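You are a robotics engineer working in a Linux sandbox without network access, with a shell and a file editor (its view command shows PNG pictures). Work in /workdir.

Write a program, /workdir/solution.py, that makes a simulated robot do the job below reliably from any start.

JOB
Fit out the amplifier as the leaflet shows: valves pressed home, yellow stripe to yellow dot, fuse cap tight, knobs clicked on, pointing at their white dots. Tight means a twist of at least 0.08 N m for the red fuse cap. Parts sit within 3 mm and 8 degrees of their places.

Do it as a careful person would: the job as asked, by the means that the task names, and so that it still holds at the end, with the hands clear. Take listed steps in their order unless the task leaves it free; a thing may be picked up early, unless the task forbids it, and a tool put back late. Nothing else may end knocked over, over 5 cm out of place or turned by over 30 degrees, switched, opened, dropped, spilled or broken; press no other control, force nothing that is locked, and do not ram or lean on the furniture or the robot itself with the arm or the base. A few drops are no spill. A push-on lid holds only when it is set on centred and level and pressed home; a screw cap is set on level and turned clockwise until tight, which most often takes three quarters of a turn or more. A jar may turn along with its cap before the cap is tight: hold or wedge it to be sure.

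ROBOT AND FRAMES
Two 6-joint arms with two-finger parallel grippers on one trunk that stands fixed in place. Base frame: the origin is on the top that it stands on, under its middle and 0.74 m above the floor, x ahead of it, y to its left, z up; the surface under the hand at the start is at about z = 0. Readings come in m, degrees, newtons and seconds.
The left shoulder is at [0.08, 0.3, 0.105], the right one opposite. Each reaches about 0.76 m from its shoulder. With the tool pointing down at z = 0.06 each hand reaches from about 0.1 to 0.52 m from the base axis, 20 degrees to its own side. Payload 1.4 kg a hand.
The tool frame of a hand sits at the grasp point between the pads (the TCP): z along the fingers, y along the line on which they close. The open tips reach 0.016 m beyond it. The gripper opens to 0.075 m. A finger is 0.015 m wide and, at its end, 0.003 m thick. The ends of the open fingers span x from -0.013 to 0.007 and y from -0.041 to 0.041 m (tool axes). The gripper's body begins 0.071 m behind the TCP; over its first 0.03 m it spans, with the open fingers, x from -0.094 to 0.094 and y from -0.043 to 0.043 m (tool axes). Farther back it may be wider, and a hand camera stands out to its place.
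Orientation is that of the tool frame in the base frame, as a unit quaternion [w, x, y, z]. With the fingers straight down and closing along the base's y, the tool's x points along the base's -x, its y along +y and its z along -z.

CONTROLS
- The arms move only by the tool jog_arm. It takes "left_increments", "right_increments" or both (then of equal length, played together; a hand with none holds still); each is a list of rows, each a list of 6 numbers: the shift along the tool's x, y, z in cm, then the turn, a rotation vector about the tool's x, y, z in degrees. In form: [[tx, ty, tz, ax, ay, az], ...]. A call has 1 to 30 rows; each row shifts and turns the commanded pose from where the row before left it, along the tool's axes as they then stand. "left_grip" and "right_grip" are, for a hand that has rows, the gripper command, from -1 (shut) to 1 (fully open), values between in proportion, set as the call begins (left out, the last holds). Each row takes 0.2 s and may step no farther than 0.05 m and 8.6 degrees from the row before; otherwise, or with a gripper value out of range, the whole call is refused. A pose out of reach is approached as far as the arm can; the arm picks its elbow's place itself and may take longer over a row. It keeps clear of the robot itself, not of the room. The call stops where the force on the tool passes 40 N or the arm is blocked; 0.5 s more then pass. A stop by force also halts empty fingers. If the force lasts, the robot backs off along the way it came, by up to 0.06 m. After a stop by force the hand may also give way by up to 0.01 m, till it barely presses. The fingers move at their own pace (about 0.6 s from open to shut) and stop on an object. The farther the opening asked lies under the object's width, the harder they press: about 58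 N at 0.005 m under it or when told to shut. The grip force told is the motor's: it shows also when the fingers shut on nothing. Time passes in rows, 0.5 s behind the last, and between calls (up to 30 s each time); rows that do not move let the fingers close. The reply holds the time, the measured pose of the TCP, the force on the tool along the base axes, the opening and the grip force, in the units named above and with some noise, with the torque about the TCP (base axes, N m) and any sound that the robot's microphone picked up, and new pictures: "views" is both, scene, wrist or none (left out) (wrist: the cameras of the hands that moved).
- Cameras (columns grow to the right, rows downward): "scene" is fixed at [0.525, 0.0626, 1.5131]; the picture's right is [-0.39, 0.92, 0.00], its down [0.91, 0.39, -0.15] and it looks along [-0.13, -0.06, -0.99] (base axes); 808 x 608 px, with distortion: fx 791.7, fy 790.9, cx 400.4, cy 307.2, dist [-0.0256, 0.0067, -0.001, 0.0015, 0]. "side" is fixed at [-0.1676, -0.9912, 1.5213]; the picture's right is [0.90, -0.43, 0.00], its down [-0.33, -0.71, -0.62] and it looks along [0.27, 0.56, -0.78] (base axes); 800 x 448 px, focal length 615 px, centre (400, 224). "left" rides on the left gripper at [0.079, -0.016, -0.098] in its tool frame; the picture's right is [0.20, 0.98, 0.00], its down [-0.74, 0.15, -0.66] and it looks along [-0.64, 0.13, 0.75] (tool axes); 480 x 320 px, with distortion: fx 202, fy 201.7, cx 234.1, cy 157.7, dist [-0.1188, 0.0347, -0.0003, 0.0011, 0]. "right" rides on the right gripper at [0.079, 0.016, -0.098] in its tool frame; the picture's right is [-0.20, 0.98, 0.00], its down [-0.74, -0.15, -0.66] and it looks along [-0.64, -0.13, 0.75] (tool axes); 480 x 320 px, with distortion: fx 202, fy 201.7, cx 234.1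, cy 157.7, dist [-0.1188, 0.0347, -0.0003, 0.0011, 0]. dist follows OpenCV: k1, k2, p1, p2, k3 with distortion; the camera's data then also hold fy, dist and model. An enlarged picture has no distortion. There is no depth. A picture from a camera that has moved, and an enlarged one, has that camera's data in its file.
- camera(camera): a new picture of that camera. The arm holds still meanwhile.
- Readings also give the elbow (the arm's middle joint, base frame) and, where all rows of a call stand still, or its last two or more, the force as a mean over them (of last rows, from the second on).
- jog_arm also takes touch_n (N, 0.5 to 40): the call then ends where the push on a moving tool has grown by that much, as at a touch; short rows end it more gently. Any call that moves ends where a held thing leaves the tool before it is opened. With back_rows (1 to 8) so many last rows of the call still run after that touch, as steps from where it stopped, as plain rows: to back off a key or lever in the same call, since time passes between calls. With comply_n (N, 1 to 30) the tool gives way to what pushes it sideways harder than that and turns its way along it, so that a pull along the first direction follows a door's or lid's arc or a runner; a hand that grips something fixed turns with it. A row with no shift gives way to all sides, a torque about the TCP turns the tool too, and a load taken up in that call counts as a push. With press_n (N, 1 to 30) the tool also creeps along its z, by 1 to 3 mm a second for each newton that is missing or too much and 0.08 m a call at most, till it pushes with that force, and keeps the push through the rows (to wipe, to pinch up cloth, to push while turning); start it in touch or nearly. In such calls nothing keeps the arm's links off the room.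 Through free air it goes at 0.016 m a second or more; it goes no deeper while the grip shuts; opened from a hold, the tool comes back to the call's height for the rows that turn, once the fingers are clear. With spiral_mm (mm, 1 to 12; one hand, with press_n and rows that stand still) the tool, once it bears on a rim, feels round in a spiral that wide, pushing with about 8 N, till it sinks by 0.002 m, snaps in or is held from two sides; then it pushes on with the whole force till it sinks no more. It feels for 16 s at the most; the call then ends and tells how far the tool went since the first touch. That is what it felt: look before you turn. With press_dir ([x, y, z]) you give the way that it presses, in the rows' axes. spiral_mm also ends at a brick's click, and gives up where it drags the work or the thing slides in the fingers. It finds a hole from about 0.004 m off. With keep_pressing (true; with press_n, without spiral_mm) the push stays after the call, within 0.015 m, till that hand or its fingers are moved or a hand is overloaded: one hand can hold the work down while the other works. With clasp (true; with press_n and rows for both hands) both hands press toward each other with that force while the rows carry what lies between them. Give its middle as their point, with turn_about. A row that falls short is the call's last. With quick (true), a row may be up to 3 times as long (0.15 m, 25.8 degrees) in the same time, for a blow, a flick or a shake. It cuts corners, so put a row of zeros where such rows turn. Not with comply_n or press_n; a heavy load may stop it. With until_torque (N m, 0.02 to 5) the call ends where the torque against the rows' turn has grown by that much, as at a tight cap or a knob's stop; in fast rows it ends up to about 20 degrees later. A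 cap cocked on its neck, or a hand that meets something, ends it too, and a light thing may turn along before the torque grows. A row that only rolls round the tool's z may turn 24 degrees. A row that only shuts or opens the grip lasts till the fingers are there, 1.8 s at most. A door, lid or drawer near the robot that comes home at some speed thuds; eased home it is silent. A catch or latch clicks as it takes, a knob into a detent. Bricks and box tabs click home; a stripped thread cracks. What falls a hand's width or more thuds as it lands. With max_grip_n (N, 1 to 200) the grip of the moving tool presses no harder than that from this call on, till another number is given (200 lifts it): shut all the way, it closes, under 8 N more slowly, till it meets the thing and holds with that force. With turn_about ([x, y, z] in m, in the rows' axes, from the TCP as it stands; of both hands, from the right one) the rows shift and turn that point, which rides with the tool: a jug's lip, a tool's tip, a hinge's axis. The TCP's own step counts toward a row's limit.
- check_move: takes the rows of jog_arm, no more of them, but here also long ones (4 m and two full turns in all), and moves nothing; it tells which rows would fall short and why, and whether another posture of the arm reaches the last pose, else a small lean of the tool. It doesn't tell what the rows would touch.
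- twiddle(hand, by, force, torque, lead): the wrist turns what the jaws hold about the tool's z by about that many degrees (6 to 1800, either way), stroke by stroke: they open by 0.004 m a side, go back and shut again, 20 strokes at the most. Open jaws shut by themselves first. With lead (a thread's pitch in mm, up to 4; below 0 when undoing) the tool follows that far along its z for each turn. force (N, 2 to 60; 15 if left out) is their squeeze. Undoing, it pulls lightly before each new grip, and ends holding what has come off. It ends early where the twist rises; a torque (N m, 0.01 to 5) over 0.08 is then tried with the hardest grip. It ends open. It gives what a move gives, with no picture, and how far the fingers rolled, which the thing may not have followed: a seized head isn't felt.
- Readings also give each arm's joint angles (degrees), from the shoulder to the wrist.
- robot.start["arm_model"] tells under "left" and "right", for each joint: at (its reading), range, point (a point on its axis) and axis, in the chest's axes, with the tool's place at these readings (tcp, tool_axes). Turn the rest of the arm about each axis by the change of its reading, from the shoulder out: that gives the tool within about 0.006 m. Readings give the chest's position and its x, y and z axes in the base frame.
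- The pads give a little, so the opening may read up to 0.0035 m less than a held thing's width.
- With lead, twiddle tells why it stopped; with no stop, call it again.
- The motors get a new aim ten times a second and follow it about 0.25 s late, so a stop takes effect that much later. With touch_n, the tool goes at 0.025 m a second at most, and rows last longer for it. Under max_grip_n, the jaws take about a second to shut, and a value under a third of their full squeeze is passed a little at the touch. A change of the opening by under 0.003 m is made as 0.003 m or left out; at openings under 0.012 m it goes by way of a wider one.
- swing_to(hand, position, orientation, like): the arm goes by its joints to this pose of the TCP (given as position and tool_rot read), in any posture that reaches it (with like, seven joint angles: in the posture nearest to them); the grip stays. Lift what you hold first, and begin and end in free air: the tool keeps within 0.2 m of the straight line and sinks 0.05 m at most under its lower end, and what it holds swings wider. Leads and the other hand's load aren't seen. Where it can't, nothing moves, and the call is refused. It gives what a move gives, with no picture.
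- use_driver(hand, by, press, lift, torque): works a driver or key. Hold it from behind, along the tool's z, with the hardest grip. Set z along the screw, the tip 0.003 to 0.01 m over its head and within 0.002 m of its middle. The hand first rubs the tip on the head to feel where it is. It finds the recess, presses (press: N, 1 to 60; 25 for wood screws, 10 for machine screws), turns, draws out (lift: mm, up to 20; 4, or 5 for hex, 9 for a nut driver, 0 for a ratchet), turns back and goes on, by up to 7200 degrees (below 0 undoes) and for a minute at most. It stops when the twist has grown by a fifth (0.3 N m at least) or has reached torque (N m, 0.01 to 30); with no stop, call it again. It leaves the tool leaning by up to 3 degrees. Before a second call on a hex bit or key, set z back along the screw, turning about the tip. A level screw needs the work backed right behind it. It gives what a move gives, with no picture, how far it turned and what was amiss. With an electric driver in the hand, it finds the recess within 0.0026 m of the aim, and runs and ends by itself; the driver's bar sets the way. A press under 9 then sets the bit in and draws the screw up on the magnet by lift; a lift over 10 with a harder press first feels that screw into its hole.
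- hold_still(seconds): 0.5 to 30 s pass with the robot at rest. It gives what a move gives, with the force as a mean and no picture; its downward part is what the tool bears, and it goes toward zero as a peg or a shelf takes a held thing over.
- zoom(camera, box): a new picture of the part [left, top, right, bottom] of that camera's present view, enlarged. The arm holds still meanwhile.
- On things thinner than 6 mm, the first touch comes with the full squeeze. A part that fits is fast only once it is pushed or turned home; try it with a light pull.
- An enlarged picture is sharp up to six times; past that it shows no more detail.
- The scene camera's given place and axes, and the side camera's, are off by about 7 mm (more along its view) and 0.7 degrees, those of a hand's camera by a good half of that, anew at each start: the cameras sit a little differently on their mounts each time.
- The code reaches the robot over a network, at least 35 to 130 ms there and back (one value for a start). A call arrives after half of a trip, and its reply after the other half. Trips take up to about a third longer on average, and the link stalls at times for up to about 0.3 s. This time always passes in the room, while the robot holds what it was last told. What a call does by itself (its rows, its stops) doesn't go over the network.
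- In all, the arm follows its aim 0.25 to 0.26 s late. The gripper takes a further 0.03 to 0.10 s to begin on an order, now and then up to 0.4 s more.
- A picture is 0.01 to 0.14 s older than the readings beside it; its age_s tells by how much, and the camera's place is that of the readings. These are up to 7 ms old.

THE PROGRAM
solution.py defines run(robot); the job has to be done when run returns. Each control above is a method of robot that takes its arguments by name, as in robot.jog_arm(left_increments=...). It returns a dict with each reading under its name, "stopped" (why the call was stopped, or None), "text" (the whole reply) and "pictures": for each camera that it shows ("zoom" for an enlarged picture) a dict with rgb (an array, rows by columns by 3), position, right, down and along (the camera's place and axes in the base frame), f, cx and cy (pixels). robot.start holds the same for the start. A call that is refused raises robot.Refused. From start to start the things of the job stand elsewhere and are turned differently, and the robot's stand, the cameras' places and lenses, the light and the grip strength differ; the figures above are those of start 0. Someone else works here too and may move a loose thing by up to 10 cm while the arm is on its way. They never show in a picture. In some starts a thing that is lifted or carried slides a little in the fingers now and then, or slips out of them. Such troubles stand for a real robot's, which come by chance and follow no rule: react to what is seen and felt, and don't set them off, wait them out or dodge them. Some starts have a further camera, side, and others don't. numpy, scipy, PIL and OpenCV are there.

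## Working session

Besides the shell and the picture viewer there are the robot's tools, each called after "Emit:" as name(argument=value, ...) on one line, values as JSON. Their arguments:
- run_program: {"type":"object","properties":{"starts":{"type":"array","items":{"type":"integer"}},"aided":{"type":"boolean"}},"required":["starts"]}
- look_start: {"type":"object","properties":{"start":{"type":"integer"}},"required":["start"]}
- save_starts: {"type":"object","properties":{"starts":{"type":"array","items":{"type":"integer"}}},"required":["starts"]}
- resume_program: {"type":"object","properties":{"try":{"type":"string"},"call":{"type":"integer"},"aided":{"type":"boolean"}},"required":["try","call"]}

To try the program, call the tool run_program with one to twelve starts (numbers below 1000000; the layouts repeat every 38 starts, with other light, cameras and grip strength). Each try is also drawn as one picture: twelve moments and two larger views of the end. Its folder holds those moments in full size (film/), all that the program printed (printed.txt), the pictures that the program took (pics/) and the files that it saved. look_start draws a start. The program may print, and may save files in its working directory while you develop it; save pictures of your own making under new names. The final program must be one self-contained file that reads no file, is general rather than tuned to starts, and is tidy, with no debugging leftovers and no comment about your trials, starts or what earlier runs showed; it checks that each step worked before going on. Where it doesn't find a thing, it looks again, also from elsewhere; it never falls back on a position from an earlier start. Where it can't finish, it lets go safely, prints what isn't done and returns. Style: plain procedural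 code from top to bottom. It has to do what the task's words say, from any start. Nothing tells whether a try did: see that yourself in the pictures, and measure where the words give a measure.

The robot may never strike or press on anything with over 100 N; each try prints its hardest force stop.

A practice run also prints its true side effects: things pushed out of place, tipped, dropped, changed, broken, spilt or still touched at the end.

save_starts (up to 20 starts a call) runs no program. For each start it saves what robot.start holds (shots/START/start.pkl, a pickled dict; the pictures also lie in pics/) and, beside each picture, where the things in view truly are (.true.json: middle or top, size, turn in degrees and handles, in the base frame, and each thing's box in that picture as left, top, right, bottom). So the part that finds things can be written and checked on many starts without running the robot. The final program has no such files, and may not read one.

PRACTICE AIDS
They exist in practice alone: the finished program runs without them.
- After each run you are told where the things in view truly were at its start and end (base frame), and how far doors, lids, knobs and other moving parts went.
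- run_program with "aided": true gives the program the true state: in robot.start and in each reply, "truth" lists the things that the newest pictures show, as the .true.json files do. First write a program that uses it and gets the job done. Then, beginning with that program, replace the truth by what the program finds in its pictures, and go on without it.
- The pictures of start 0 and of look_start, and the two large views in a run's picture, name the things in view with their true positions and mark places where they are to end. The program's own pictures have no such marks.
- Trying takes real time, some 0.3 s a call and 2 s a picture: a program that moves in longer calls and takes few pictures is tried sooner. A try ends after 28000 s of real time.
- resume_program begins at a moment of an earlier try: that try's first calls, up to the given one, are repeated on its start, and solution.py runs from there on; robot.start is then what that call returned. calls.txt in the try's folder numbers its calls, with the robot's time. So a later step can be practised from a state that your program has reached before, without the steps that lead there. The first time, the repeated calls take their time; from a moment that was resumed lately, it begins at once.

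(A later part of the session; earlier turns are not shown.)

```bash
cd /workdir; cat src/f_finding.py src/g_planning.py
```

```text
# ---------------------------------------------------------------- finding things

# Ranges of log brightness, log red over green and log green over blue, against the table's grey.
COLOURS = {
    "dull": ((-9, 0.1), (-0.25, 0.42), (-0.25, 0.42)),
    "red": ((-9, 9), (0.75, 9), (-0.3, 0.5)),
    "brown": ((-1.8, -0.2), (0.37, 0.85), (0.2, 0.85)),
    "wood": ((-1.3, 0.4), (0.12, 0.5), (0.2, 0.7)),
    "cream": ((-0.2, 9), (0.0, 0.2), (0.05, 0.24)),
    "yellow": ((-1.5, 9), (-0.15, 0.45), (0.65, 9)),
    "plain": ((-9, 9), (-0.2, 0.16), (-0.2, 0.14)),
}
# Coloured stretches of each part in mm: from and to which height, radius, and by which radius the colour has ended.
PATCHES = {
    "tall": [("black", 2, 19.5, 15.7, 21), ("glassy", 26, 86, 14, 23)],
    "short": [("red", 2, 19.5, 15.7, 21), ("glassy", 26, 54, 13, 22)],
    "fat": [("brown", 2, 19.5, 15.7, 21), ("glassy", 26, 96, 15, 30)],
    "can": [("spot", 79, 79, 4.5, 12)],
    "knob": [("cream", 3, 16, 12, 18)],
    "cap": [("red", 3, 23, 12.5, 19)],
}
STOCK = {"large block": 1, "small block": 1, "tall": 4, "fat": 1, "short": 2, "can": 2, "fuse": 1, "cap": 1, "knob": 3}
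WORK_AREA = lattice(np.arange(0, 0.72, 0.003), np.arange(-0.78, 0.78, 0.003), [0])
LEANS = {"tall": (92, 25), "short": (97, 30), "fat": (98, 83, 25)}


def coloured(view, colour):
    """How much each pixel of a view has a colour, from 0 to 1."""
    if not view.colours:
        logs = np.log(cv2.GaussianBlur(view.rgb, (0, 0), 0.6) + 12)
        table = sample(view, WORK_AREA[::23], logs)
        table = table[np.isfinite(table[:, 0])]
        table = table if len(table) > 30 else logs[::6, ::6].reshape(-1, 3)
        table = table[np.ptp(table, axis=1) <= max(0.4, np.percentile(np.ptp(table, axis=1), 10))]
        grey = np.median(table[table.mean(1) >= np.percentile(table.mean(1), 30)], 0)
        for width in (0.1, 0.06, 0.04):
            off = table - grey
            grey += np.average(off, 0, np.exp(-(np.ptp(off, axis=1) / width) ** 2 - (off.mean(1) / 0.3) ** 2) + 1e-12)
        logs -= grey.astype(np.float32)
        light = logs.mean(2)
        view.colours["tints"] = light, logs[..., 0] - logs[..., 1], logs[..., 1] - logs[..., 2]
        width = max(3 * MM * view.f / view.pose[2, 3] * -view.pose[2, 2], 1.2)
        grain = cv2.GaussianBlur(np.abs(light - cv2.GaussianBlur(light, (0, 0), width)), (0, 0), width)
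        view.colours["glassy"] = np.clip(grain / 0.1 - 0.2, 0, 1) * coloured(view, "dull")
        view.colours["black"] = np.clip(-light / 0.9 - 0.25, 0, 1) * coloured(view, "dull")
        view.colours["spot"] = np.clip((cv2.GaussianBlur(light, (0, 0), 3 * width) - light) / 0.15 - 0.3, 0, 1)
        raised = cv2.morphologyEx(light, cv2.MORPH_TOPHAT, np.ones((int(6 * width) * 2 + 1,) * 2))
        view.colours["table"] = coloured(view, "plain") * ((raised < 0.2) | (light < 0.1))
        for base in ("black", "brown", "red"):  # closed over the stripe and over highlights
            view.colours[base] = cv2.morphologyEx(coloured(view, base), cv2.MORPH_CLOSE, np.ones((int(width) * 2 + 3,) * 2))
    if colour not in view.colours:
        ranges = zip(view.colours["tints"], COLOURS[colour], (0.3, 0.06, 0.05))
        view.colours[colour] = np.prod([np.clip(np.minimum(tint - low, high - tint) / soft + 0.5, 0, 1)
                                        for tint, (low, high), soft in ranges], 0)
    return view.colours[colour]


def share(view, colour, points):
    """The share of each set of points (..., m, 3) that falls on a colour."""
    return np.nan_to_num(sample(view, points, coloured(view, colour))).mean(-1)


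def rings(radius, heights, count=12):
    angles, z = lattice(np.arange(count) * 2 * np.pi / count, heights).T
    return np.c_[radius * np.cos(angles), radius * np.sin(angles), z] * MM


def probes(kind, pose):
    """For each colour of a thing, points in its frame that show it and points round about that do not."""
    if kind in HOLES:
        half, along = SOLIDS[kind][0][1], (-0.8, -0.4, 0, 0.4, 0.8)
        edge = np.vstack([lattice(along, (-1, 1), [0]), lattice((-1, 1), along, [0])])
        return [("wood", edge * (half - 5 * MM) + BLOCK_TOP * UP, edge * (half + 8 * MM) + BLOCK_TOP * UP)]
    found = []
    for colour, bottom, top, radius, beyond in PATCHES[kind]:
        level = rings(1, [0]) / MM @ pose[:3, :3]
        outside = (level * beyond + np.outer((top + bottom) / 2 + (top - bottom) * 0.3 * level[:, 2], UP)) * MM
        inside = rings(0.7 * radius, np.linspace(bottom + 1, top - 1, 3 + int((top - bottom) / 20)), 6)
        found.append((colour, inside, outside[np.abs(level[:, 2]) < 0.8]))
    return found


def contrast(view, kind, poses):
    """How well the colours of a thing stand out at each of some poses that lean alike, up to 1."""
    scores = [share(view, colour, carry(poses, inside)) * (1 - 0.8 * share(view, colour, carry(poses, outside)))
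              for colour, inside, outside in probes(kind, poses[0])]
    return np.prod(scores, 0) ** (1 / len(scores))


def resting(kind, tilt):
    """The pose of a thing that rests at a tilt on the plane z = 0, its middle over the origin."""
    if not tilt:
        return np.eye(4)
    pose = turn(1, tilt) @ shift(-HEIGHT[kind] / 2 * UP)
    profile = np.array([(radius, 0, z) for z0, r0, z1, r1, _ in SIDES[kind] for z, radius in ((z0, r0), (z1, r1))]
                       + [(radius, 0, z) for z, radius, _ in RIMS[kind]]) * MM
    return lifted(pose, -carry(pose, profile)[:, 2].min())


def ground(points):
    """Height of the table, a block or the chassis under each point."""
    heights = np.zeros(len(points))
    for item in S.things:
        if item.kind == "chassis" or item.kind in HOLES:
            over = (np.abs(carry(inverse(item.pose), points)[:, :2]) < SOLIDS[item.kind][0][1][:2]).all(1)
            heights[over] = PLATE if item is S.chassis else BLOCK_TOP
    return heights


def guesses(view, kind, tilt, places):
    """Poses at a tilt at which a picture's colours suggest a thing, the best first."""
    rest, block, things = resting(kind, tilt), kind in HOLES, solid_things() + fixed_things()
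    colour, inside, _ = probes(kind, rest)[0]
    key = carry(rest, inside.mean(0))
    steep = 0 < tilt < 60 * DEG
    spots = places + np.outer(0 if block or steep else ground(places), UP)
    spots = spots[share(view, colour, spots[:, None] + key[2] * UP + rings(22 if block else 3, [0], 5)) > 0.4]
    spots = spots[in_sight(view, spots + key[2] * UP, things)]
    inner, outer = (spots[:, None] + key[2] * UP + rings(radius, [0]) for radius in ((22, 110) if block else (3, 30)))
    merit = share(view, colour, inner) * (1 - share(view, colour, outer)) ** 0.5
    spots = spots[np.argsort(-merit)[:min((merit > 0.3).sum(), 3000)]]
    angles = np.arange(0, 180, 4) if block else np.arange(0, 360, 9) if tilt else np.zeros(1)
    poses = (shift(spots) @ turn(2, angles * DEG)[:, None] @ shift(-key * [1, 1, 0]) @ rest).reshape(-1, 4, 4)
    scores = contrast(view, kind, poses) if len(poses) else np.zeros(0)
    poses, kept = poses[np.argsort(-scores)[:min((scores > 0.25).sum(), 20000)]], []
    depth = overlap(kind, poses, things)
    poses = poses[(depth < 8 * MM) & ((depth > -9 * MM) | (not steep))]  # a steep valve leans on something
    while len(poses) and len(kept) < (4 if block else 4 + STOCK[kind] * (10 if tilt > 1 else 3)):
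        kept.append(poses[0])
        ends = carry(inverse(poses[0]) @ poses, np.outer([0, HEIGHT[kind]], UP))
        poses = poses[length((ends - ends[0]) * [1, 1, 0.7]).max(1) > (0.02 if block else 0.014)]
    return kept


def solid_things(*spared):
    spared = [getattr(item, "stands_for", item) for item in spared]
    return [item for item in S.things if item.kind != "clutter" and not any(item is other for other in spared)]


def refit(item, views, spread, height=0.0):
    """Fit a resting thing to pictures; returns how well its edges and its colour agree with them.

    It keeps its height and lean unless a doubt of the `height` is given.
    """
    axis, tipped = item.pose[:3, 2], lean(item.pose) > 10 * DEG
    frame = shift(middle(item)) @ turn(2, np.arctan2(axis[1], axis[0]))
    swivel = spread / 0.1 if item.kind in HOLES else 2 * spread / HEIGHT[item.kind] * tipped
    tipping = 0.75 * swivel * tipped * (height > 0)
    doubt = np.maximum([spread * (1 + tipped), spread, height, tipping * (lean(item.pose) < 1), tipping, swivel], 1e-6)
    item.pose, edges = fit_outline(item, views, frame, doubt, solid_things(item))
    return edges * np.clip(0.6 + 0.7 * colour_match(item, views), 0, 1)


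def settle(item, views, spread, height=0.0):
    """Refit a thing from several starts round about and keep the best."""
    offsets = np.vstack([np.zeros(3), rings(3 * spread / MM, [0], 6)])
    trials = [thing(item.kind, shift(offset) @ item.pose, stands_for=item) for offset in offsets]
    scores = [refit(trial, views, spread, height) for trial in trials]
    item.pose = trials[np.argmax(scores)].pose
    return refit(item, views, 1.5 * MM, height)


def slack(item):
    """The doubt of a loose thing's height: none if it stands, some if it lies and may lean on something."""
    return 1.2 * MM * (lean(item.pose) > 10 * DEG)


def colour_match(item, views):
    """The share of a thing's visible face that has its main colour."""
    if item.kind == "fuse":
        return 1.0
    colour, points, _ = probes(item.kind, item.pose)[0]
    inward = points
    if item.kind not in HOLES:
        _, bottom, top, radius, _ = PATCHES[item.kind][0]
        points, inward = (rings(radius + extra, np.linspace(bottom, top, 5), 24) for extra in (0.5, -0.8))
    points, inward = carry(item.pose, points), carry(item.pose, inward)
    values = np.concatenate([sample(view, inward, coloured(view, colour))
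                             [facing(view, points, item) & in_sight(view, points, solid_things(item))] for view in views])
    return np.nansum(values) / (np.isfinite(values).sum() + 2)


def overlap(kind, poses, things):
    """How deep a thing at one or more poses reaches into any of these things."""
    heights = np.linspace(0.2, 0.8, 5) * HEIGHT[kind]
    radii = np.minimum(0.8 * SOLIDS[kind][0][2], 0.8 * np.minimum(heights, heights[::-1]))
    return -gap(carry(poses, np.outer(heights, UP)), radii, things, -1.0, 0.01)


def closer(views, item):
    """A view that shows a thing well: one of these, or a new enlarged one, which is added."""
    points = around(corners(item), 8 * MM)
    for view in views[1:]:
        if (np.abs(project(view, points) / view.size - 0.5) < 0.5).all():
            return view
    if in_sight(views[0], points).any():
        views.append(look(views[0].camera, around(np.round(middle(item), 1), 0.17 if views[0].camera == "scene" else 0.12)))
    return views[-1]


def candidates(view, kind, tilts):
    """Things of a kind that may be in a view."""
    blocks = [item for item in S.things if item.kind in HOLES]
    if kind == "fuse":
        return [thing(kind, item.pose @ shift(FUSE_HOLE - 14 * MM * UP)) for item in blocks if item.kind == "small block"]
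    places = WORK_AREA[::2 if kind in HOLES else 1]
    poses = [pose for tilt in tilts for pose in guesses(view, kind, tilt * DEG, places)]
    if kind == "small block":
        hole = HOLES[kind] + rings(9, [0])
        poses = [min(pose, pose @ turn(2, np.pi), key=lambda p: share(view, "wood", carry(p, hole))) for pose in poses]
    if kind == "tall":  # dark all over, so that its ends are easily mistaken
        poses += [pose @ shift(0.078 * UP) @ turn(0, np.pi) for pose in poses if lean(pose) > 60 * DEG]
    return [thing(kind, pose) for pose in poses]


def holes():
    return [item.pose @ shift(hole) for item in S.things if item.kind in HOLES for hole in HOLES[item.kind]]


def best_valve(pose, views, spread):
    """The kind of valve that best explains the pictures at a pose, and its score."""
    trials = [thing(kind, pose) for kind in VALVES]
    scores = [refit(trial, views, spread) + 0.08 * (missing(trial.kind) > 0) for trial in trials]
    return trials[np.argmax(scores)], max(scores)


def find_in_holes(views):
    """Add the valves that cover holes of the blocks."""
    found = []
    for hole in holes():
        rim, view = carry(hole, rings(13, [0.5], 24)), closer(views, thing("short", hole))
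        if share(view, "wood", rim) < 0.6:
            found.append(best_valve(hole, [view], 1.5 * MM))
    for item, score in sorted(found, key=lambda entry: -entry[1]):
        rim = carry(item.pose, rings(13, [0.5], 24))
        if score > 0.25 and overlap(item.kind, item.pose, solid_things()) < 3 * MM and in_sight(views[0], rim, solid_things()).mean() > 0.3:
            item.score = score  # dev
            S.things.append(item)


def missing(kind):
    return max(STOCK[kind] - sum(item.kind == kind for item in S.things), 0)


def find(views, kinds, needed, steep=False):
    """Add what these views show of the things that are missing, if asked also valves that lean steeply."""
    found = []
    for kind in filter(missing, kinds):
        for item in candidates(views[0], kind, [tilt for tilt in LEANS.get(kind, [0]) if steep or not 0 < tilt < 60]):
            view = closer(views, item)
            score = refit(item, [view], 3 * MM, slack(item))
            known = any(other.kind == kind and length(middle(other) - middle(item)) < 4 * MM and best > score
                        for best, other in found)
            known |= any(other.kind == kind and length(middle(other) - middle(item)) < 0.015 for other in S.ghosts)
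            if score > 0.4 and not known:
                found.append((settle(item, [view], 3 * MM, slack(item)), item))
    for score, item in sorted(found, key=lambda entry: -entry[0]):
        if score > needed and missing(item.kind) and (item.kind == "fuse" or overlap(item.kind, item.pose, solid_things()) < 3 * MM):
            item.score = score  # dev
            S.things.append(item)


def map_clutter(view):
    """Map what stands on the table besides the job's own things."""
    origin = shift([0, -0.8, 0])
    shape = np.rint(2 * SOLIDS["clutter"][0][1][:2] / CELL).astype(int)
    cells = carry(origin, lattice(np.arange(shape[0]), np.arange(shape[1]), [0]) * CELL)
    taken = np.all([sample(view, cells + z * UP, coloured(view, "table")) < 0.5 for z in (0.006, 0.018)], 0)
    for z in (0.002, 0.018):
        steps = toward_eye(view, cells[taken] + z * UP)
        taken[taken] = (gap(steps, 0.0, solid_things() + fixed_things(), -1.0, 0.01) > 4 * MM) & in_sight(view, cells[taken] + z * UP)
    taken = ndimage.binary_closing(ndimage.binary_opening(taken.reshape(shape), np.ones((3, 3))), np.ones((19, 19)))
    distance = (ndimage.distance_transform_edt(~taken) - ndimage.distance_transform_edt(taken)) * CELL
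    S.things = solid_things() + [thing("clutter", origin, map=distance)]


def stripe_profile(item, view, spins):
    """How yellow a valve's base is at each spin, and how squarely that side faces the camera."""
    points = carry(item.pose @ turn(2, spins), lattice([16.6], [0], np.linspace(2, 19, 8)) * MM)
    square = ((item.pose @ turn(2, spins))[:, :3, 0] * unit(view.pose[:3, 3] - points.mean(1))).sum(1)
    seen = in_sight(view, points.reshape(-1, 3), solid_things(item)).reshape(len(spins), -1) & (square > -0.05)[:, None]
    red, green, blue = np.moveaxis(np.nan_to_num(sample(view, points)) + 10, -1, 0)
    beside = np.percentile(green[seen] if seen.any() else green, 25)
    signs = np.log(green / beside) / 0.5, (red / blue - 1.1) / 0.2, ((green - blue) / np.maximum(red - blue, 1) - 0.55) / 0.15
    return (np.clip(signs, 0, 1).prod(0) * seen).sum(1) / np.maximum(seen.sum(1), 4), square


def pointer_profile(item, view, spins):
    """How plainly a dark line runs over a knob's top at each spin, and how squarely the top faces the camera."""
    line = lattice(np.arange(-3, 3.1, 0.25), np.linspace(2.5, 10, 8), [18.2])[:, [1, 0, 2]] * MM
    points = carry(item.pose @ turn(2, spins), line)
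    seen = in_sight(view, points.reshape(-1, 3), solid_things(item)).reshape(len(spins), -1, 8)[:, 8:-8]
    light = np.log(np.nan_to_num(sample(view, points)).mean(-1) + 15).reshape(len(spins), -1, 8)
    ridge = np.minimum(light[:, :-16], light[:, 16:]) - ndimage.uniform_filter1d(light, 7, axis=1)[:, 8:-8]
    square = item.pose[:3, 2] @ unit(view.pose[:3, 3] - middle(item)) - 0.25
    return (ridge * seen).mean(2).max(1), np.full(len(spins), square)


def measure_spin(item, view):
    """Turn a valve or knob about its axis so that its mark lies toward +x; False if the mark does not show."""
    spins = np.arange(0, 360, 1.5) * DEG
    profile, square = (pointer_profile if item.kind == "knob" else stripe_profile)(item, view, spins)
    profile = ndimage.gaussian_filter1d(profile, 1.5, mode="wrap")
    offsets = wrap(spins - spins[profile.argmax()])
    crest = np.maximum(profile - 0.5 * profile.max(), 1e-9) * (np.abs(offsets) < 25 * DEG)
    plain = np.average(square, weights=crest) > 0.28
    item.profile = round(profile.max(), 2), round(np.average(square, weights=crest), 2), round(wrap(spins[profile.argmax()] + np.average(offsets, weights=crest)) / DEG)  # dev
    if profile.max() > 0.5 and (plain or item.mark == "unseen"):
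        item.pose = item.pose @ turn(2, spins[profile.argmax()] + np.average(offsets, weights=crest))
        item.mark = "exact" if plain else "rough"
    return profile.max() > 0.5


# ---------------------------------------------------------------- choosing grips and places

# Ways to grip each part: at which height, how far toward the fingertips, how wide it is there (mm), and a cost.
GRIPS = {"tall": [(38, 7, 29, 0), (52, 7, 29, 0), (66, 7, 29, 0), (52, 11.5, 29, 1), (11, 11.5, 32, 1)],
         "short": [(38, 7, 28, 0), (38, 11.5, 28, 1), (11, 11.5, 32, 1)],
         "fat": [(58, 5, 44, 0), (58, 11, 44, 1), (11, 11.5, 32, 1.5)],
         "can": [(52, 7, 39, 0), (67, 7, 39, 0)],
         "fuse": [(28, 11, 6, 0)], "cap": [(19, 9, 26, 0)], "knob": [(12, 9, 24, 0)]}
SQUEEZE = {"tall": 50, "short": 50, "fat": 50, "can": 11, "fuse": 18, "cap": 28, "knob": 50}  # N
STEPS = 36
SPINS = np.arange(STEPS) * 2 * np.pi / STEPS
TILTS = np.array([0, 10, 20, 32, 45, 56, 67, 78, 90, 105, 120, 135, 148]) * DEG
MARKED = VALVES + ("knob",)  # parts whose spin matters
# How far above its seat a part first touches the chassis, and where else it may catch on the way down (mm).
LEDGES = {"tall": (13,), "short": (13,), "fat": (13,), "can": (72, 35, 14), "fuse": (18,), "cap": (17, 7), "knob": (12,)}


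def grip_families(kind):
    """For each way to grip a part: tool poses in its frame by azimuth and tilt, the width, and the cost."""
    families = []
    for height, depth, width, cost in GRIPS[kind]:
        grips = shift(height * MM * UP) @ turn(1, np.pi + np.r_[TILTS, -TILTS[1:]]) @ shift(-depth * MM * UP)
        balls = np.vstack([finger_balls((width + 1) * MM), body_balls("left")])
        grips = grips[(solid_distance(SOLIDS[kind], carry(grips, balls[:, :3])) > balls[:, 3]).all(1)]
        families.append((turn(2, SPINS)[:, None] @ grips, width * MM, cost))
    return families


def backed_off(hand, kind, poses, grips):
    """Tool poses from which open fingers slide straight onto a part; pitched outward where the wrist needs it."""
    down, across = np.maximum(-grips[..., 2, 2], 1e-3), np.maximum(length(grips[..., :2, 2]), 1e-3)
    over_top = (HEIGHT[kind] + 10 * MM + 6 * MM * across - carry(grips, FINGERTIP)[..., 2]) / down
    distance = np.minimum(over_top, (GRIPS[kind][0][2] / 2 + 12) * MM / across + 10 * MM)
    plain = poses @ grips @ shift(np.multiply.outer(-distance, UP))
    tip = carry(plain, FINGERTIP)
    pivot = shift(tip) @ turn(2, np.arctan2(*(tip - shoulder(hand)).T[1::-1]).T)
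    pitched = pivot @ turn(1, -12 * DEG) @ inverse(pivot) @ plain
    return np.where((joints_for(hand, plain)[1] > 5 * DEG)[..., None, None], plain, pitched)


def grip_costs(hand, item, poses, grips, rise, opening):
    """How awkward it is to take or leave a part at poses with grips; infinite where it cannot be done.

    The part has to `rise` straight up, and the fingers need room to stand at an `opening`.
    """
    poses, grips = np.broadcast_arrays(poses, grips)
    tools = poses @ grips
    costs, able = np.full(tools.shape[:-2], np.inf), nominal_joints(hand, tools)[1] & (tools[..., 2, 2] < 0.3)
    able &= (carry(tools, body_balls(hand)[:, :3])[..., 2] > 0.01).all(-1)
    tools, backed = tools[able], backed_off(hand, item.kind, poses[able], grips[able])
    joints, room = joints_for(hand, np.stack([tools, backed, lifted(tools, rise)]))
    room = np.minimum(room, 82 * DEG - np.abs(joints[..., 4])).min(0)
    free = np.where((room > 2.5 * DEG) & (np.ptp(joints, axis=0).max(-1) < 50 * DEG), np.inf, 0.0)
    things = [other for other in S.things if other is not item] + arm_things(OTHER[hand], parked(OTHER[hand]))
    for along in (0.0, 1.0, 0.5):
        left = free > MM
        rows = joints[0][left] + along * (joints[1][left] - joints[0][left])
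        free[left] = np.minimum(free[left], clearance(hand, rows, finger_balls(opening), things, 0.012) - 3 * MM * along)
    found = np.maximum(1.5 - room / (7 * DEG), 0) ** 2 + np.maximum(1.6 - free / (5 * MM), 0) ** 2
    for failed in S.shunned:
        apart = length((tools - failed)[..., :3, 3]) / 0.02 + length((tools - failed)[..., :3, 2]) / 0.4
        found += 4 * np.exp(-apart ** 2)
    costs[able] = np.where(free > MM, found, np.inf)
    return costs


def leaving_costs(hand, item, sites, grips, width):
    """Costs, by site, spin and grip, of setting a part down; the first site is its seat in the amplifier."""
    tilt = np.arccos(np.clip(-grips[..., 2, 2], -1, 1))
    costs = []
    for number, site in enumerate(sites):
        poses = site @ turn(2, SPINS) if grips.ndim == 2 else site
        rise = (7 + LEDGES[item.kind][0]) * MM if number == 0 else 0.02
        slant = tilt / (30 * DEG) if number == 0 else tilt / (90 * DEG) * (lean(site) < 1)
        costs.append(grip_costs(hand, item, poses, grips, rise, width + 8 * MM) + slant ** 2)
    return np.array(costs)


def table_spots(item, count):
    """Free places on the table, spread out, the nearest to the amplifier first."""
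    spots = lattice(np.arange(0.16, 0.5, 0.02), np.arange(-0.5, 0.5, 0.02), [0])
    room = gap(spots[:, None] + 0.02 * UP, 0.0, [other for other in S.things if other is not item] + fixed_things(), -1.0, 0.1)
    spots = spots[room > 0.035 + HEIGHT[item.kind] / 2]
    merit, chosen = -length(spots - S.chassis.pose[:3, 3]) - np.abs(spots[:, 1]), []
    while len(chosen) < count and np.isfinite(merit).any():
        chosen.append(spots[merit.argmax()])
        merit[length(spots - chosen[-1]) < 0.07] = -np.inf
    return chosen


def resting_sites(item, choice):
    """Poses in which a part may be set down on its way: none, upright ones, or also lying ones."""
    sites = []
    if choice > 0 and item.kind in VALVES:
        others = [other for other in solid_things(item) if other.kind not in HOLES]
        sites += [hole for hole in holes() if overlap("can", hole, others) < 0]
    elif choice > 0 and item.kind == "fuse":
        sites += [block.pose @ shift(FUSE_HOLE - 14 * MM * UP) for block in S.things if block.kind == "small block"]
    elif choice > 0:
        sites += [shift(spot) for spot in table_spots(item, 6)]
    if choice > 1:
        lying = resting(item.kind, LEANS[item.kind][0] * DEG if item.kind in VALVES else np.pi / 2)
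        sites += [shift(spot) @ turn(2, angle) @ lying for spot in table_spots(item, 5) for angle in SPINS[::6]]
    return sites


def prospects(item, seat, choice):
    """Sites for a part, and the costs of the rest of its way: from each site and spin, and from each grip.

    A valve is seated only once its stripe has shown plainly, in the hand or standing in a block.  So the
    costs by hand and grip come twice: with the stripe's place exactly known, and without.
    """
    sites, families = [seat] + resting_sites(item, choice), grip_families(item.kind)
    costs = np.concatenate([np.stack([leaving_costs(hand, item, sites, grips, width) + cost / 2 for hand in SIDE], 1)
                            for grips, width, cost in families], -1).astype(np.float32)
    spun = np.stack([np.roll(costs, -k, 2) for k in range(STEPS)], 1)  # site, spin, hand, azimuth, tilt
    remaining = np.full((len(sites), STEPS), np.inf, np.float32)
    remaining[0, :1 if item.kind in MARKED else STEPS] = 0
    seating = (spun[0] + remaining[0, :, None, None, None]).min(0)
    cameras = carry(np.concatenate([grips for grips, _, _ in families], 1), S.arm["left"].mount[:3, 3] * [1, 0, 1])
    in_hand = unit(cameras - np.array([16, 0, 11]) * MM)[..., 0] > 0.33
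    toward = [unit(shoulder(nearer_first(site[:3, 3])[0]) - site[:3, 3]) for site in sites]
    on_site = np.array([((site @ turn(2, SPINS))[:, :3, 0] @ way > 0.1) & (lean(site) < 1) for site, way in zip(sites, toward)])
    for _ in range(5):
        detour = (spun[1:] + remaining[1:, :, None, None, None]).min((0, 1), initial=np.inf)
        sure = np.minimum(detour, seating)
        unsure = np.where(in_hand | (item.kind not in VALVES), sure, detour)
        remaining[1:] = 3 + (spun[1:] + np.where(on_site[1:, :, None, None, None], sure, unsure)).min((2, 3, 4))
    return sites, remaining, sure, unsure


def nearer_first(point):
    return sorted(SIDE, key=lambda hand: length(point - shoulder(hand)))


def plan(item, seat):
    """The first grip on the cheapest way to a part's seat, with set-downs and new grips where needed."""
    families, plays = grip_families(item.kind), (7 * MM, 3.5 * MM)
    taking = np.array([[np.hstack([grip_costs(hand, item, item.pose, grips, 0.022, width + 2 * play) + cost / 2
                                   for grips, width, cost in families]) + (play < 5 * MM) for hand in SIDE]
                       for play in plays])
    if not np.isfinite(taking).any():
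        return None
    for choice in range(3):
        _, _, sure, unsure = prospects(item, seat, choice)
        total = taking + (sure if item.mark == "exact" and lean(item.pose) < 1 else unsure)
        if total.min() < taking.min() + 4 + 7 * choice:
            break
    play, hand, azimuth, tilt = np.unravel_index(total.argmin(), total.shape)
    grip, width = [(grip, width) for grips, width, _ in families for grip in grips[azimuth]][tilt]
    route = SimpleNamespace(cost=total.min(), item=item, hand=list(SIDE)[hand], grip=grip, width=width,
                            opening=width + 2 * plays[play], seat=seat, tries=0)
    return route if np.isfinite(route.cost) else None


def choose_place(route):
    """The best pose in which to leave the part as it is now held, and whether that is its seat.

    After two failures the seat is left for another grip, after three only the table will do.
    """
    item, grip = route.item, inverse(S.arm[route.hand].hold)
    for choice in range(3):
        sites, remaining, _, _ = prospects(item, route.seat, choice)
        remaining[1:] = np.minimum(remaining[1:], 99)
        remaining[0] += np.inf if route.tries > 2 or (item.kind in MARKED and item.mark != "exact") else 0
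        remaining[[route.tries > 3 and in_block(item.kind, site) is not None for site in sites]] = np.inf
        total = leaving_costs(route.hand, item, sites, grip, route.width) + remaining
        site, spin = np.unravel_index(total.argmin(), total.shape)
        if total.min() < (4 + 7 * choice if choice < 2 else np.inf):
            return sites[site] @ turn(2, SPINS[spin]), site == 0
    raise Setback(f"there is no place for the {NAMES[item.kind]}")


def in_block(kind, pose):
    """The block in which a part at this pose stands, if any."""
    return next((item for item in S.things if item.kind in HOLES and overlap(kind, lifted(pose, -0.02), [item]) > 0), None)


NAMES = {"tall": "tall valve", "short": "short valve", "fat": "fat valve", "can": "screening can", "fuse": "fuse",
         "cap": "fuse cap", "knob": "knob"}


def seats():
    """The parts' kinds and seats, in the chassis frame, in the order of the leaflet's steps."""
    valves = zip(["tall"] * 4 + ["fat"] + ["short"] * 2, shift(SOCKETS) @ turn(2, -np.pi / 2))
    cans = [("can", shift([x, y, PLATE])) for x, y, _ in SOCKETS[5:]]
    fuse = [("fuse", shift(HOLDER - 18 * MM * UP)), ("cap", shift(HOLDER - 7 * MM * UP))]
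    knobs = [("knob", shift(shaft - 12 * MM * UP) @ turn(2, np.pi / 2)) for shaft in SHAFTS]
    return list(valves) + cans + fuse + knobs
```

```bash
cd /workdir; cat src/h_survey.py src/i_handling.py
```

```text
# ---------------------------------------------------------------- taking stock

PARTS = [kind for kind in STOCK if kind not in HOLES]


def close_look(hand, item):
    return look(hand, around(corners(item), 8 * MM))


def forget(item):
    S.things, S.last_seen = [other for other in S.things if other is not item], item.pose[:3, 3]


def refute(item):
    """Forget a thing that was never there, and do not find it there again."""
    S.things = [other for other in S.things if other is not item]
    S.ghosts.append(item)


def lookouts(target, distances, flattest):
    """A hand, the nearer if it can, and safe joint readings from which its camera sees a point."""
    for count, farther, enough in ((6000, 0.0, 20), (30000, 0.08, 20), (30000, 0.16, 1)):
        for hand in nearer_first(target):
            balls, things = load_balls(hand), S.things + arm_things(OTHER[hand], parked(OTHER[hand]))
            choices = viewpoints(hand, target, (distances[0], distances[1] + farther), flattest, count)
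            choices = choices[lowest(hand, choices, balls) > HEADROOM][:300]
            choices = choices[clearance(hand, choices, balls, things) > 0.03]
            if len(choices) >= enough:
                park(OTHER[hand])
                return hand, choices
    return None, None


def inspect(item):
    """Look at a part from side after side till its kind, pose and mark are known; forget it if it is not there."""
    hand, choices = lookouts(middle(item), (0.2, 0.32), (65 if item.kind in VALVES else 45) * DEG)
    item.checked = True
    if not hand:
        return
    band = carry(item.pose, rings(SOLIDS[item.kind][0][2] / MM + 2, [11 if item.kind in VALVES else 17], 24))
    rays = unit(hand_camera(hand, choices)[:, None, :3, 3] - band)
    steps = band[:, None] + rays[:, :, None] * np.geomspace(3 * MM, 0.12, 12)[:, None]
    shown = np.maximum((rays * unit(band - band.mean(0))).sum(-1), 0) ** 0.5
    shown *= gap(steps, 0.0, solid_things(item), 0.0, 0.0) > -MM
    seen, weights = np.zeros(len(band)), np.ones(len(band))
    weights[0] += 20 * (item.mark == "rough")  # the stripe should be there
    views, tipped, found = [], lean(item.pose) > 10 * DEG, False
    while len(views) < 1 + tipped or (item.kind in MARKED and item.mark != "exact" and len(views) < 4 and (
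            shown[:, 0].max() > 0.6 > seen[0] if item.mark == "rough" else (shown - seen).max() > 0.5)):
        best = (np.maximum(shown - seen, 0) @ weights - 0.7 * length(choices - S.arm[hand].aim)).argmax()
        seen = np.maximum(seen, shown[best])
        travel(hand, choices[best])
        views.append(look(hand, around(corners(item), 0.02)))
        kinds = VALVES if item.kind in VALVES and not tipped else [item.kind]
        trials = [thing(kind, item.pose, stands_for=item) for kind in kinds]
        scores = [refit(trial, views, 2 * MM, slack(item) * (len(views) > 1)) for trial in trials]
        item.kind, item.pose = kinds[np.argmax(scores)], trials[np.argmax(scores)].pose
        score = max(scores) if max(scores) > 0.6 else settle(item, views, 2.5 * MM, slack(item))
        before = item.pose
        found = item.kind in MARKED and any([measure_spin(item, view) for view in views])
        steps = -round(heading(inverse(before) @ item.pose) / (15 * DEG))
        shown, seen, weights[0] = np.roll(shown, steps, 1), np.roll(seen, steps), 1 + 20 * (item.mark == "rough")
    if not found and (item.mark == "unseen" or seen[0] > 0.6):
        hidden = ndimage.gaussian_filter1d(seen, 3, mode="wrap").argmin()
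        item.pose, item.mark = item.pose @ turn(2, hidden * 15 * DEG), "unseen"
    log('inspect', item.kind, len(views), [round(v, 2) for v in scores], round(score, 2), item.mark, getattr(item, 'profile', 0), versus(item, views[-1]))  # dev
    if score < 0.3:
        refute(item)


def scan(views):
    """Add the missing things that these views show."""
    find(views, HOLES, 0.4)
    find(views, PARTS, 0.5)
    if any(map(missing, VALVES)):
        find_in_holes(views)
    find(views, PARTS, 0.38, steep=True)
    log('scan', views[0].camera, ' '.join('%s%d' % (item.kind[:2], 100 * getattr(item, 'score', 0)) for item in S.things if item.kind in PARTS and not item.checked), 'missing', [kind for kind in STOCK if missing(kind)])  # dev


def inspect_new():
    for item in sorted((item for item in S.things if item.kind in PARTS and not item.checked), key=lambda item: -item.pose[1, 3]):
        inspect(item)


def overview(swing=125):
    """Take stock with the scene camera, the arms out of the way, and look closely at what is new; returns the view."""
    for hand in SIDE:
        park(hand, swing)
    views = [look("scene")]
    for hand in filter(lambda hand: S.arm[hand].held, SIDE):
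        S.arm[hand].held.pose = held_pose(hand)
    for item in solid_things(*(arm.held for arm in S.arm.values())):
        if item.kind in STOCK and not item.home and in_sight(views[0], corners(item), solid_things(item)).mean() > 0.5:
            trial = thing(item.kind, item.pose, stands_for=item)
            score = refit(trial, [closer(views, item)], 1.5 * MM)
            if score < 0.3 or length(middle(trial) - middle(item)) > 6 * MM:
                log('gone', item.kind, round(score, 2), length(middle(trial) - middle(item)) * 1000, versus(item))  # dev
                forget(item)
    scan(views)
    if swing == 125:
        map_clutter(views[0])
    inspect_new()
    return views[0]


def survey(kinds=tuple(STOCK)):
    """Take stock; while things of these kinds are missing, look again from elsewhere."""
    view = overview()
    if any(map(missing, kinds)):
        overview(50)
    spots = lattice(np.arange(0.08, 0.66, 0.18), np.arange(-0.6, 0.65, 0.2), [0.02])
    hidden = np.array([1 - in_sight(view, spot + rings(60, [0]), solid_things() + fixed_things()).mean() for spot in spots])
    for spot in [S.last_seen * [1, 1, 0.5], *spots[np.argsort(length(spots - S.last_seen) - 0.4 * hidden)]]:
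        hand, choices = lookouts(spot, (0.3, 0.4), 45 * DEG) if any(map(missing, kinds)) else (None, None)
        if hand:
            travel(hand, choices[length(choices - S.arm[hand].aim).argmin()])
            scan([look(hand)])
            inspect_new()
    S.ghosts = S.ghosts if not any(map(missing, kinds)) else []
    map_clutter(view)


# ---------------------------------------------------------------- taking and leaving parts

def held_pose(hand):
    return tool(hand) @ S.arm[hand].hold


def measure_hold(hand):
    """Look how the part sits in the fingers.

    The picture tells little of depth, so the part keeps the height at which it was gripped unless it has plainly slid.
    """
    arm, item = S.arm[hand], S.arm[hand].held
    if not holds(hand, arm.route.width - 3 * MM):
        raise Setback(f"the {NAMES[item.kind]} has slipped from the fingers")
    item.pose = held_pose(hand)
    view = look(hand, around(corners(item), 0.012))
    frame = tool_at(hand, view.joints)
    level, scale = frame @ turn(1, arm.upward), np.repeat([MM, DEG], 3)
    firm = fit_outline(thing(item.kind, frame @ arm.gripped), [view], level, scale * (1.5, 0.7, 0.05, 1, 2, 1))
    pivots = (0,) if firm[1] > 0.55 else (0, -20, 20, -40, 40)
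    slid = max((fit_outline(thing(item.kind, frame @ turn(1, pivot * DEG) @ arm.gripped), [view], level,
                            scale * (4, 0.7, 4, 1, 9, 1)) for pivot in pivots), key=lambda fit: fit[1])
    moved = length(carry(slid[0], CORNERS[item.kind]) - carry(firm[0], CORNERS[item.kind])).max()  # dev
    has_slid = slid[1] > max(firm[1] / 0.65, 0.45)
    item.pose = slid[0] if has_slid else firm[0]
    log('hold', round(firm[1], 2), round(slid[1], 2), 'apart %.1f' % (moved * 1000), 'SLID' * bool(has_slid), 'moved', (inverse(frame) @ item.pose - arm.gripped)[:3, 3] * 1000, to_vector(inverse(frame) @ item.pose @ inverse(arm.gripped))[3:] / DEG, 'w %.1f' % (arm.opening * 1000), versus(item, view))  # dev
    if item.kind in MARKED:
        measure_spin(item, view)
        log('  spin', item.mark, item.profile)  # dev
    arm.hold = inverse(frame) @ item.pose
    arm.gripped = arm.hold if has_slid else arm.gripped @ turn(2, heading(inverse(arm.gripped) @ arm.hold))


def holds(hand, width):
    """Whether the fingers stand as far apart as something of this width would keep them."""
    return S.arm[hand].opening > max(width - 7 * MM, 2 * MM)


def reach_for(hand, item, grip, opening):
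    """Bring the open fingers round a part, after a last look at it."""
    park(OTHER[hand])
    if opening < S.arm[hand].asked:
        set_jaws(hand, opening)
    S.shunned.append(item.pose @ grip)  # till it has worked
    travel(hand, nearest_joints(hand, backed_off(hand, item.kind, item.pose, grip)))
    set_jaws(hand, opening)
    expected, view = middle(item), close_look(hand, item)
    score = settle(item, [view], 1.5 * MM)
    log('reach', item.kind, hand, round(score, 2), (middle(item) - expected) * 1000, versus(item, view))  # dev
    if score < 0.3 or length(middle(item) - expected) > 8 * MM:
        raise Setback(f"the {NAMES[item.kind]} is not where it was")
    ready, grasp = backed_off(hand, item.kind, item.pose, grip), item.pose @ grip
    for pose in [ready] + list(between(ready, grasp, 0.02)):
        glide(hand, pose)
        miss = steer(hand, pose, FINGERTIP / 2, 1 * MM)
        if miss > 3 * MM:
            raise Setback(f"something is in the fingers' way, {miss / MM:.0f} mm off")
    S.shunned.pop()


def shut(hand, kind, width):
    """Close the fingers on a part and check that they hold it."""
    arm, opening = S.arm[hand], S.arm[hand].asked
    set_jaws(hand, 0.0, SQUEEZE[kind])
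    send(hand, [arm.aim] * 2)
    if not holds(hand, width) or arm.opening > width + 4 * MM:
        log('  shut at', arm.opening * 1000)  # dev
        S.shunned.append(tool(hand))
        set_jaws(hand, opening)
        raise Setback(f"the fingers did not close on the {NAMES[kind]}")


def pick_up(route):
    hand, item, arm = route.hand, route.item, S.arm[route.hand]
    item.checked = False
    reach_for(hand, item, route.grip, route.opening)
    shut(hand, item.kind, route.width)
    if item.mark == "exact" and lean(item.pose) > 1:  # closing fingers may roll a lying valve
        item.mark = "rough"
    arm.held, arm.hold, item.checked = item, inverse(route.grip), True
    arm.hold[[0, 2], 3] = (inverse(tool(hand)) @ item.pose)[[0, 2], 3]
    arm.gripped, arm.upward = arm.hold, np.arctan2(*tool(hand)[2, [0, 2]])
    arm.refuge, arm.route = lifted(tool(hand), 0.022), route
    glide(hand, arm.refuge)
    measure_hold(hand)


def hover(hand, pose):
    """Bring the held part to a pose, and note how far the joints' aim has to lead them for that."""
    arm, target = S.arm[hand], pose @ inverse(S.arm[hand].hold)
    glide(hand, target)
    steer(hand, target, arm.hold[:3, 3])
    arm.bias = arm.aim - joints_for(hand, target)[0]


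def aim_for(hand, pose, force=0.0):
    """The joint aim with which the held part, held up at a pose, presses down with a force."""
    arm = S.arm[hand]
    return bearing(hand, pose @ inverse(arm.hold), arm.hold[:3, 3], force) + arm.bias


def offset(hand, pose):
    return (held_pose(hand) - pose)[:3, 3]


def tap(hand, pose, depth, first=()):
    """Lower the held part lightly from just over a pose to some depth under it."""
    force = 1.5 if S.arm[hand].held.kind == "can" else 4
    steps = ((4 * MM, 0), (4 * MM, 0), (-depth / 2, 0), (-depth, force), (-depth, force))
    send(hand, [*first] + [aim_for(hand, lifted(pose, height), push) for height, push in steps], 0.12)


def feel_height(hand, goal, ledge):
    """Touch down beside the way in to learn how low the held part truly hangs.

    The picture of the hold leaves its depth in doubt, so most of an error lies along the line of sight.
    """
    arm = S.arm[hand]
    beside = shift(-(11 if arm.held.kind == "cap" else 8) * MM * S.chassis.pose[:3, 1]) @ lifted(goal, ledge)
    hover(hand, lifted(beside, 6 * MM))
    for lower in (0.0, 4 * MM):
        tap(hand, lifted(beside, -lower), 3 * MM)
        error = offset(hand, beside)[2] + 0.5 * MM
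        log('  felt', offset(hand, beside) * 1000, S.reply[hand + '_force'])  # dev
        if error > -4 * MM - lower:
            break
    else:
        raise Setback(f"the {NAMES[arm.held.kind]} does not touch down")
    ray = unit(held_pose(hand)[:3, 3] - camera_pose(hand)[:3, 3])
    change = -error * np.r_[ray[:2] * ray[2] / (ray[2] ** 2 + 0.3), 1]
    log('  change', change * 1000, round(ray[2], 2))  # dev
    send(hand, [aim_for(hand, lifted(beside, error + 5 * MM))], 0.12)
    arm.gripped = arm.hold = shift(change @ tool(hand)[:3, :3]) @ arm.hold
    arm.upward = np.arctan2(*tool(hand)[2, [0, 2]])


def seek(hand, goal, ledge, depth):
    """Tap round about, at the likeliest place first, till the held part sinks some depth past a ledge.

    Returns the goal, moved sideways to where the part went in.
    """
    hover(hand, lifted(goal, ledge + 4 * MM))
    places = lattice(*[np.arange(-7, 7.1, 0.5) * MM] * 2, [0])
    odds = (1 + (length(places) / (2.5 * MM)) ** 2) ** -2.5
    near = np.exp(-(length(places[:, None] - places) / (1.5 * MM)) ** 4)
    drift, aims = np.zeros(3), []
    for _ in range(20):
        target = places[(near @ odds).argmax()]
        tap(hand, shift(target - drift) @ lifted(goal, ledge), depth, aims)
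        reached = offset(hand, goal) * [1, 1, 0]
        log('  tap', round(ledge * 1000), target[:2] * 1000, offset(hand, goal) * 1000, S.reply[hand + '_force'])  # dev
        if offset(hand, goal)[2] < ledge - depth:
            return shift(reached) @ goal
        drift += 0.4 * (reached - target)
        odds *= 1 - 0.8 * np.exp(-(length(places - reached) / (1.5 * MM)) ** 4)
        aims = [aim_for(hand, shift(reached) @ lifted(goal, ledge + 5 * MM))]
    send(hand, aims, 0.12)
    raise Setback(f"the {NAMES[S.arm[hand].held.kind]} does not go in")


def sink(hand, goal, height, force):
    """Press the held part lightly toward a height over its goal; returns the height that it gets to."""
    send(hand, [aim_for(hand, lifted(goal, height), force)] * 2, 0.12)
    log('  sink', round(height * 1000), force, offset(hand, goal) * 1000, S.reply[hand + '_force'], S.reply.get('heard', ''))  # dev
    return offset(hand, goal)[2]


def relax(hand):
    send(hand, [S.arm[hand].joints] * 2, 0.3)


def find_key(hand, goal):
    """Turn a valve to and fro till the key of its spigot drops into the slot; returns the goal so turned."""
    for angle in (0, 6, -6, -12, 12, 18, 24, -18, -24, -30, 30):
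        turned = goal @ turn(2, angle * DEG)
        if sink(hand, turned, 5 * MM, 9) < 6.8 * MM:
            return turned
    S.arm[hand].held.mark = "unseen"
    raise Setback("the valve's key does not find its slot")


def press_home(hand, goal):
    """Push a valve or a knob in, harder if need be, till it snaps home."""
    free, S.clicked = offset(hand, goal)[2], False
    for force in (20, 25, 30):
        try:
            sink(hand, goal, offset(hand, goal)[2], force)
        except Setback as trouble:
            log('  stop', str(trouble)[:100], S.clicked)  # dev
        relax(hand)
        log('  relaxed', offset(hand, goal) * 1000, to_vector(inverse(goal) @ held_pose(hand))[3:] / DEG)  # dev
        if S.clicked or offset(hand, goal)[2] < free - 3 * MM:
            return
    raise Setback(f"the {NAMES[S.arm[hand].held.kind]} does not snap home")


def let_go(hand, opening, pose):
    """Open the fingers and draw them off the part, which stays at a pose."""
    arm, item = S.arm[hand], S.arm[hand].held
    relax(hand)
    set_jaws(hand, opening)
    arm.refuge = backed_off(hand, item.kind, held_pose(hand), inverse(arm.hold))
    arm.held, item.pose = None, pose
    glide(hand, arm.refuge)


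def carry_over(hand, pose, height):
    """Take the held part to some height over a pose, and look again how it is held."""
    log('put', S.arm[hand].held.kind, pose[:3, 3] * 1000, 'lean', round(lean(pose) / DEG), 'tilt', round(np.arccos(-S.arm[hand].hold[2, 2]) / DEG))  # dev
    travel(hand, nearest_joints(hand, lifted(pose, height) @ inverse(S.arm[hand].hold)))
    measure_hold(hand)


def set_aside(hand, pose, opening, regardless):
    """Leave the held part in a hole of a block or on the table; if `regardless`, even where it stops short."""
    item, block = S.arm[hand].held, in_block(S.arm[hand].held.kind, pose)
    carry_over(hand, pose, 20 * MM)
    if block:
        trial, view = thing(block.kind, block.pose, stands_for=block), look(hand)
        score = refit(trial, [view], 1.5 * MM)
        log('  block', round(score, 2), round(colour_match(trial, [view]), 2), (trial.pose @ inverse(block.pose) @ pose - pose)[:3, 3] * 1000, versus(trial, view))  # dev
        if score < 0.18:
            raise Setback(f"the {block.kind} is not where it was")
        if score > 0.4:
            pose, block.pose = trial.pose @ inverse(block.pose) @ pose, trial.pose
        pose = seek(hand, pose, 13.5 * MM, 6 * MM)
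    else:
        hover(hand, lifted(pose, 5 * MM))
    if sink(hand, pose, 0.0, 2.5) > 8 * MM and not regardless:
        raise Setback(f"the {NAMES[item.kind]} does not go down")
    item.checked = lean(pose) < 1 and (item.kind not in VALVES or item.mark == "exact") and not regardless
    let_go(hand, opening, shift(offset(hand, pose) * [1, 1, 0]) @ pose)


def insert(hand, seat, opening):
    """Fit the held part into its seat, let go, and check that it is there."""
    item, goal = S.arm[hand].held, seat
    ledges = np.array(LEDGES[item.kind]) * MM
    carry_over(hand, seat, ledges[0] + 7 * MM)
    if item.kind not in ("can", "fuse"):
        feel_height(hand, seat, ledges[0])
    if item.kind == "cap":  # it passes the fuse with room to spare
        hover(hand, lifted(seat, ledges[0] + 4 * MM))
        ledges = ledges[1:]
    for ledge in ledges:
        goal = seek(hand, goal, ledge, 3 * MM)
    if item.kind in VALVES:
        goal = find_key(hand, goal)
    elif sink(hand, goal, 0.0, 3) > 4 * MM:
        raise Setback(f"the {NAMES[item.kind]} does not go down")
    if item.kind in MARKED:
        press_home(hand, goal)
    seat, item.home = lifted(seat, -4 * MM * (item.kind == "fuse")), True
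    let_go(hand, opening, seat)
    view = close_look(hand, item)
    score = refit(item, [view], 0.7 * MM, 2 * MM)
    spun = item.kind in MARKED and measure_spin(item, view) and item.profile  # dev
    log('seated', round(score, 2), to_vector(inverse(seat) @ item.pose) * np.repeat([1000, 1 / DEG], 3), spun, versus(item, view))  # dev
    if score < 0.25 or abs(item.pose[2, 3] - seat[2, 3]) > 4 * MM:
        item.home = item.checked = False
        raise Setback(f"the {NAMES[item.kind]} is not in its seat")
    item.pose = seat


def put_down(route):
    """Leave the held part in its seat if this grip allows, else where a better grip can be had."""
    route.tries += 1
    pose, seated = choose_place(route)
    S.shunned.append(pose @ inverse(S.arm[route.hand].hold))
    if seated:
        insert(route.hand, pose, route.width + 8 * MM)
    else:
        set_aside(route.hand, pose, route.width + 8 * MM, route.tries > 3)
    S.shunned.pop()


def stroke_for(cap):
    """The hand and the longest run of grips through which it can turn the cap clockwise."""
    grips, width, _ = grip_families("cap")[0]
    lowest_place, runs = lifted(cap.pose, HOLDER_TOP - 7 * MM - THREAD - cap.pose[2, 3]), []
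    for hand in SIDE:
        costs = grip_costs(hand, cap, lowest_place, grips, THREAD, width + 9 * MM)
        for tilt in range(grips.shape[1]):
            for first in range(STEPS):
                azimuths = (first - np.arange(16)) % STEPS
                run = costs[azimuths, tilt]
                for count in range(3, np.isfinite(np.cumsum(run)).sum() + 1):
                    runs.append((np.log(count - 1.5) - 0.3 * run[:count].max() - grips[0, tilt, 2, 2] * 2, hand, grips[azimuths[:count], tilt]))
    if not runs:
        raise Setback("there is no room to turn the fuse cap")
    return max(runs, key=lambda run: run[0])[1:]


def twist(hand, poses):
    """Turn the gripped cap through these tool poses; returns how far the hand lags and which torque it meets."""
    try:
        send(hand, [bearing(hand, pose, FINGERTIP / 2, 2) for pose in [*poses, poses[-1]]], 0.7)
    except Setback:
        return np.array([np.pi, 0.0])
    log('  lag', round(to_vector(tool(hand) @ inverse(poses[-1]))[5] / DEG, 2), S.reply[hand + '_torque'], S.reply[hand + '_grasp_force'])  # dev
    return np.array([to_vector(tool(hand) @ inverse(poses[-1]))[5], S.reply[hand + "_torque"][2]])


def screw_on(cap):
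    """Turn the cap, stroke by stroke, till it has stood against the fingers' twist in three grips running."""
    hand, grips = stroke_for(cap)
    width, seat = GRIPS["cap"][0][2] * MM, S.chassis.pose @ shift(HOLDER - 7 * MM * UP)
    reach_for(hand, cap, grips[0], width + 9 * MM)
    log('stroke', hand, 10 * (len(grips) - 1), 'tilt', np.arccos(-grips[0, 2, 2]) / DEG)  # dev
    place, turned, stands, readings = cap.pose, 0, 0, [np.zeros(2)] * 3
    while stands < 3 and turned < 1800:
        poses = lifted(place, seat[2, 3] - place[2, 3] - min((turned + 60) / 360 * LEAD, THREAD)) @ grips
        steer(hand, poses[0], FINGERTIP / 2, 1 * MM)
        shut(hand, "cap", width)
        for steps in np.array_split(np.arange(1, len(grips)), (len(grips) + 2) // 4):
            readings.append(twist(hand, poses[steps]))
            stands = (stands + 1) * (readings[-1] - np.percentile(readings, 35, 0) > [1 * DEG, 0.13]).any()
            turned += 10 * len(steps)
            if stands:
                break
        log('  turned', turned, stands)  # dev
        set_jaws(hand, width + 9 * MM)
        send(hand, joints_for(hand, poses[[*range(steps[-1], 0, -2), 0, 0]])[0], 0.8)
    glide(hand, backed_off(hand, "cap", place, grips[0]))
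    cap.pose, view = lifted(place, seat[2, 3] - place[2, 3] - THREAD), close_look(hand, cap)
    score = refit(cap, [view], 0.7 * MM, 2 * MM)
    log('screwed', round(score, 2), (cap.pose - seat)[:3, 3] * 1000, versus(cap, view))  # dev
    if stands < 3 or cap.pose[2, 3] > seat[2, 3] - THREAD / 2:
        raise Setback("the fuse cap is not tight")
    S.tight = True
```

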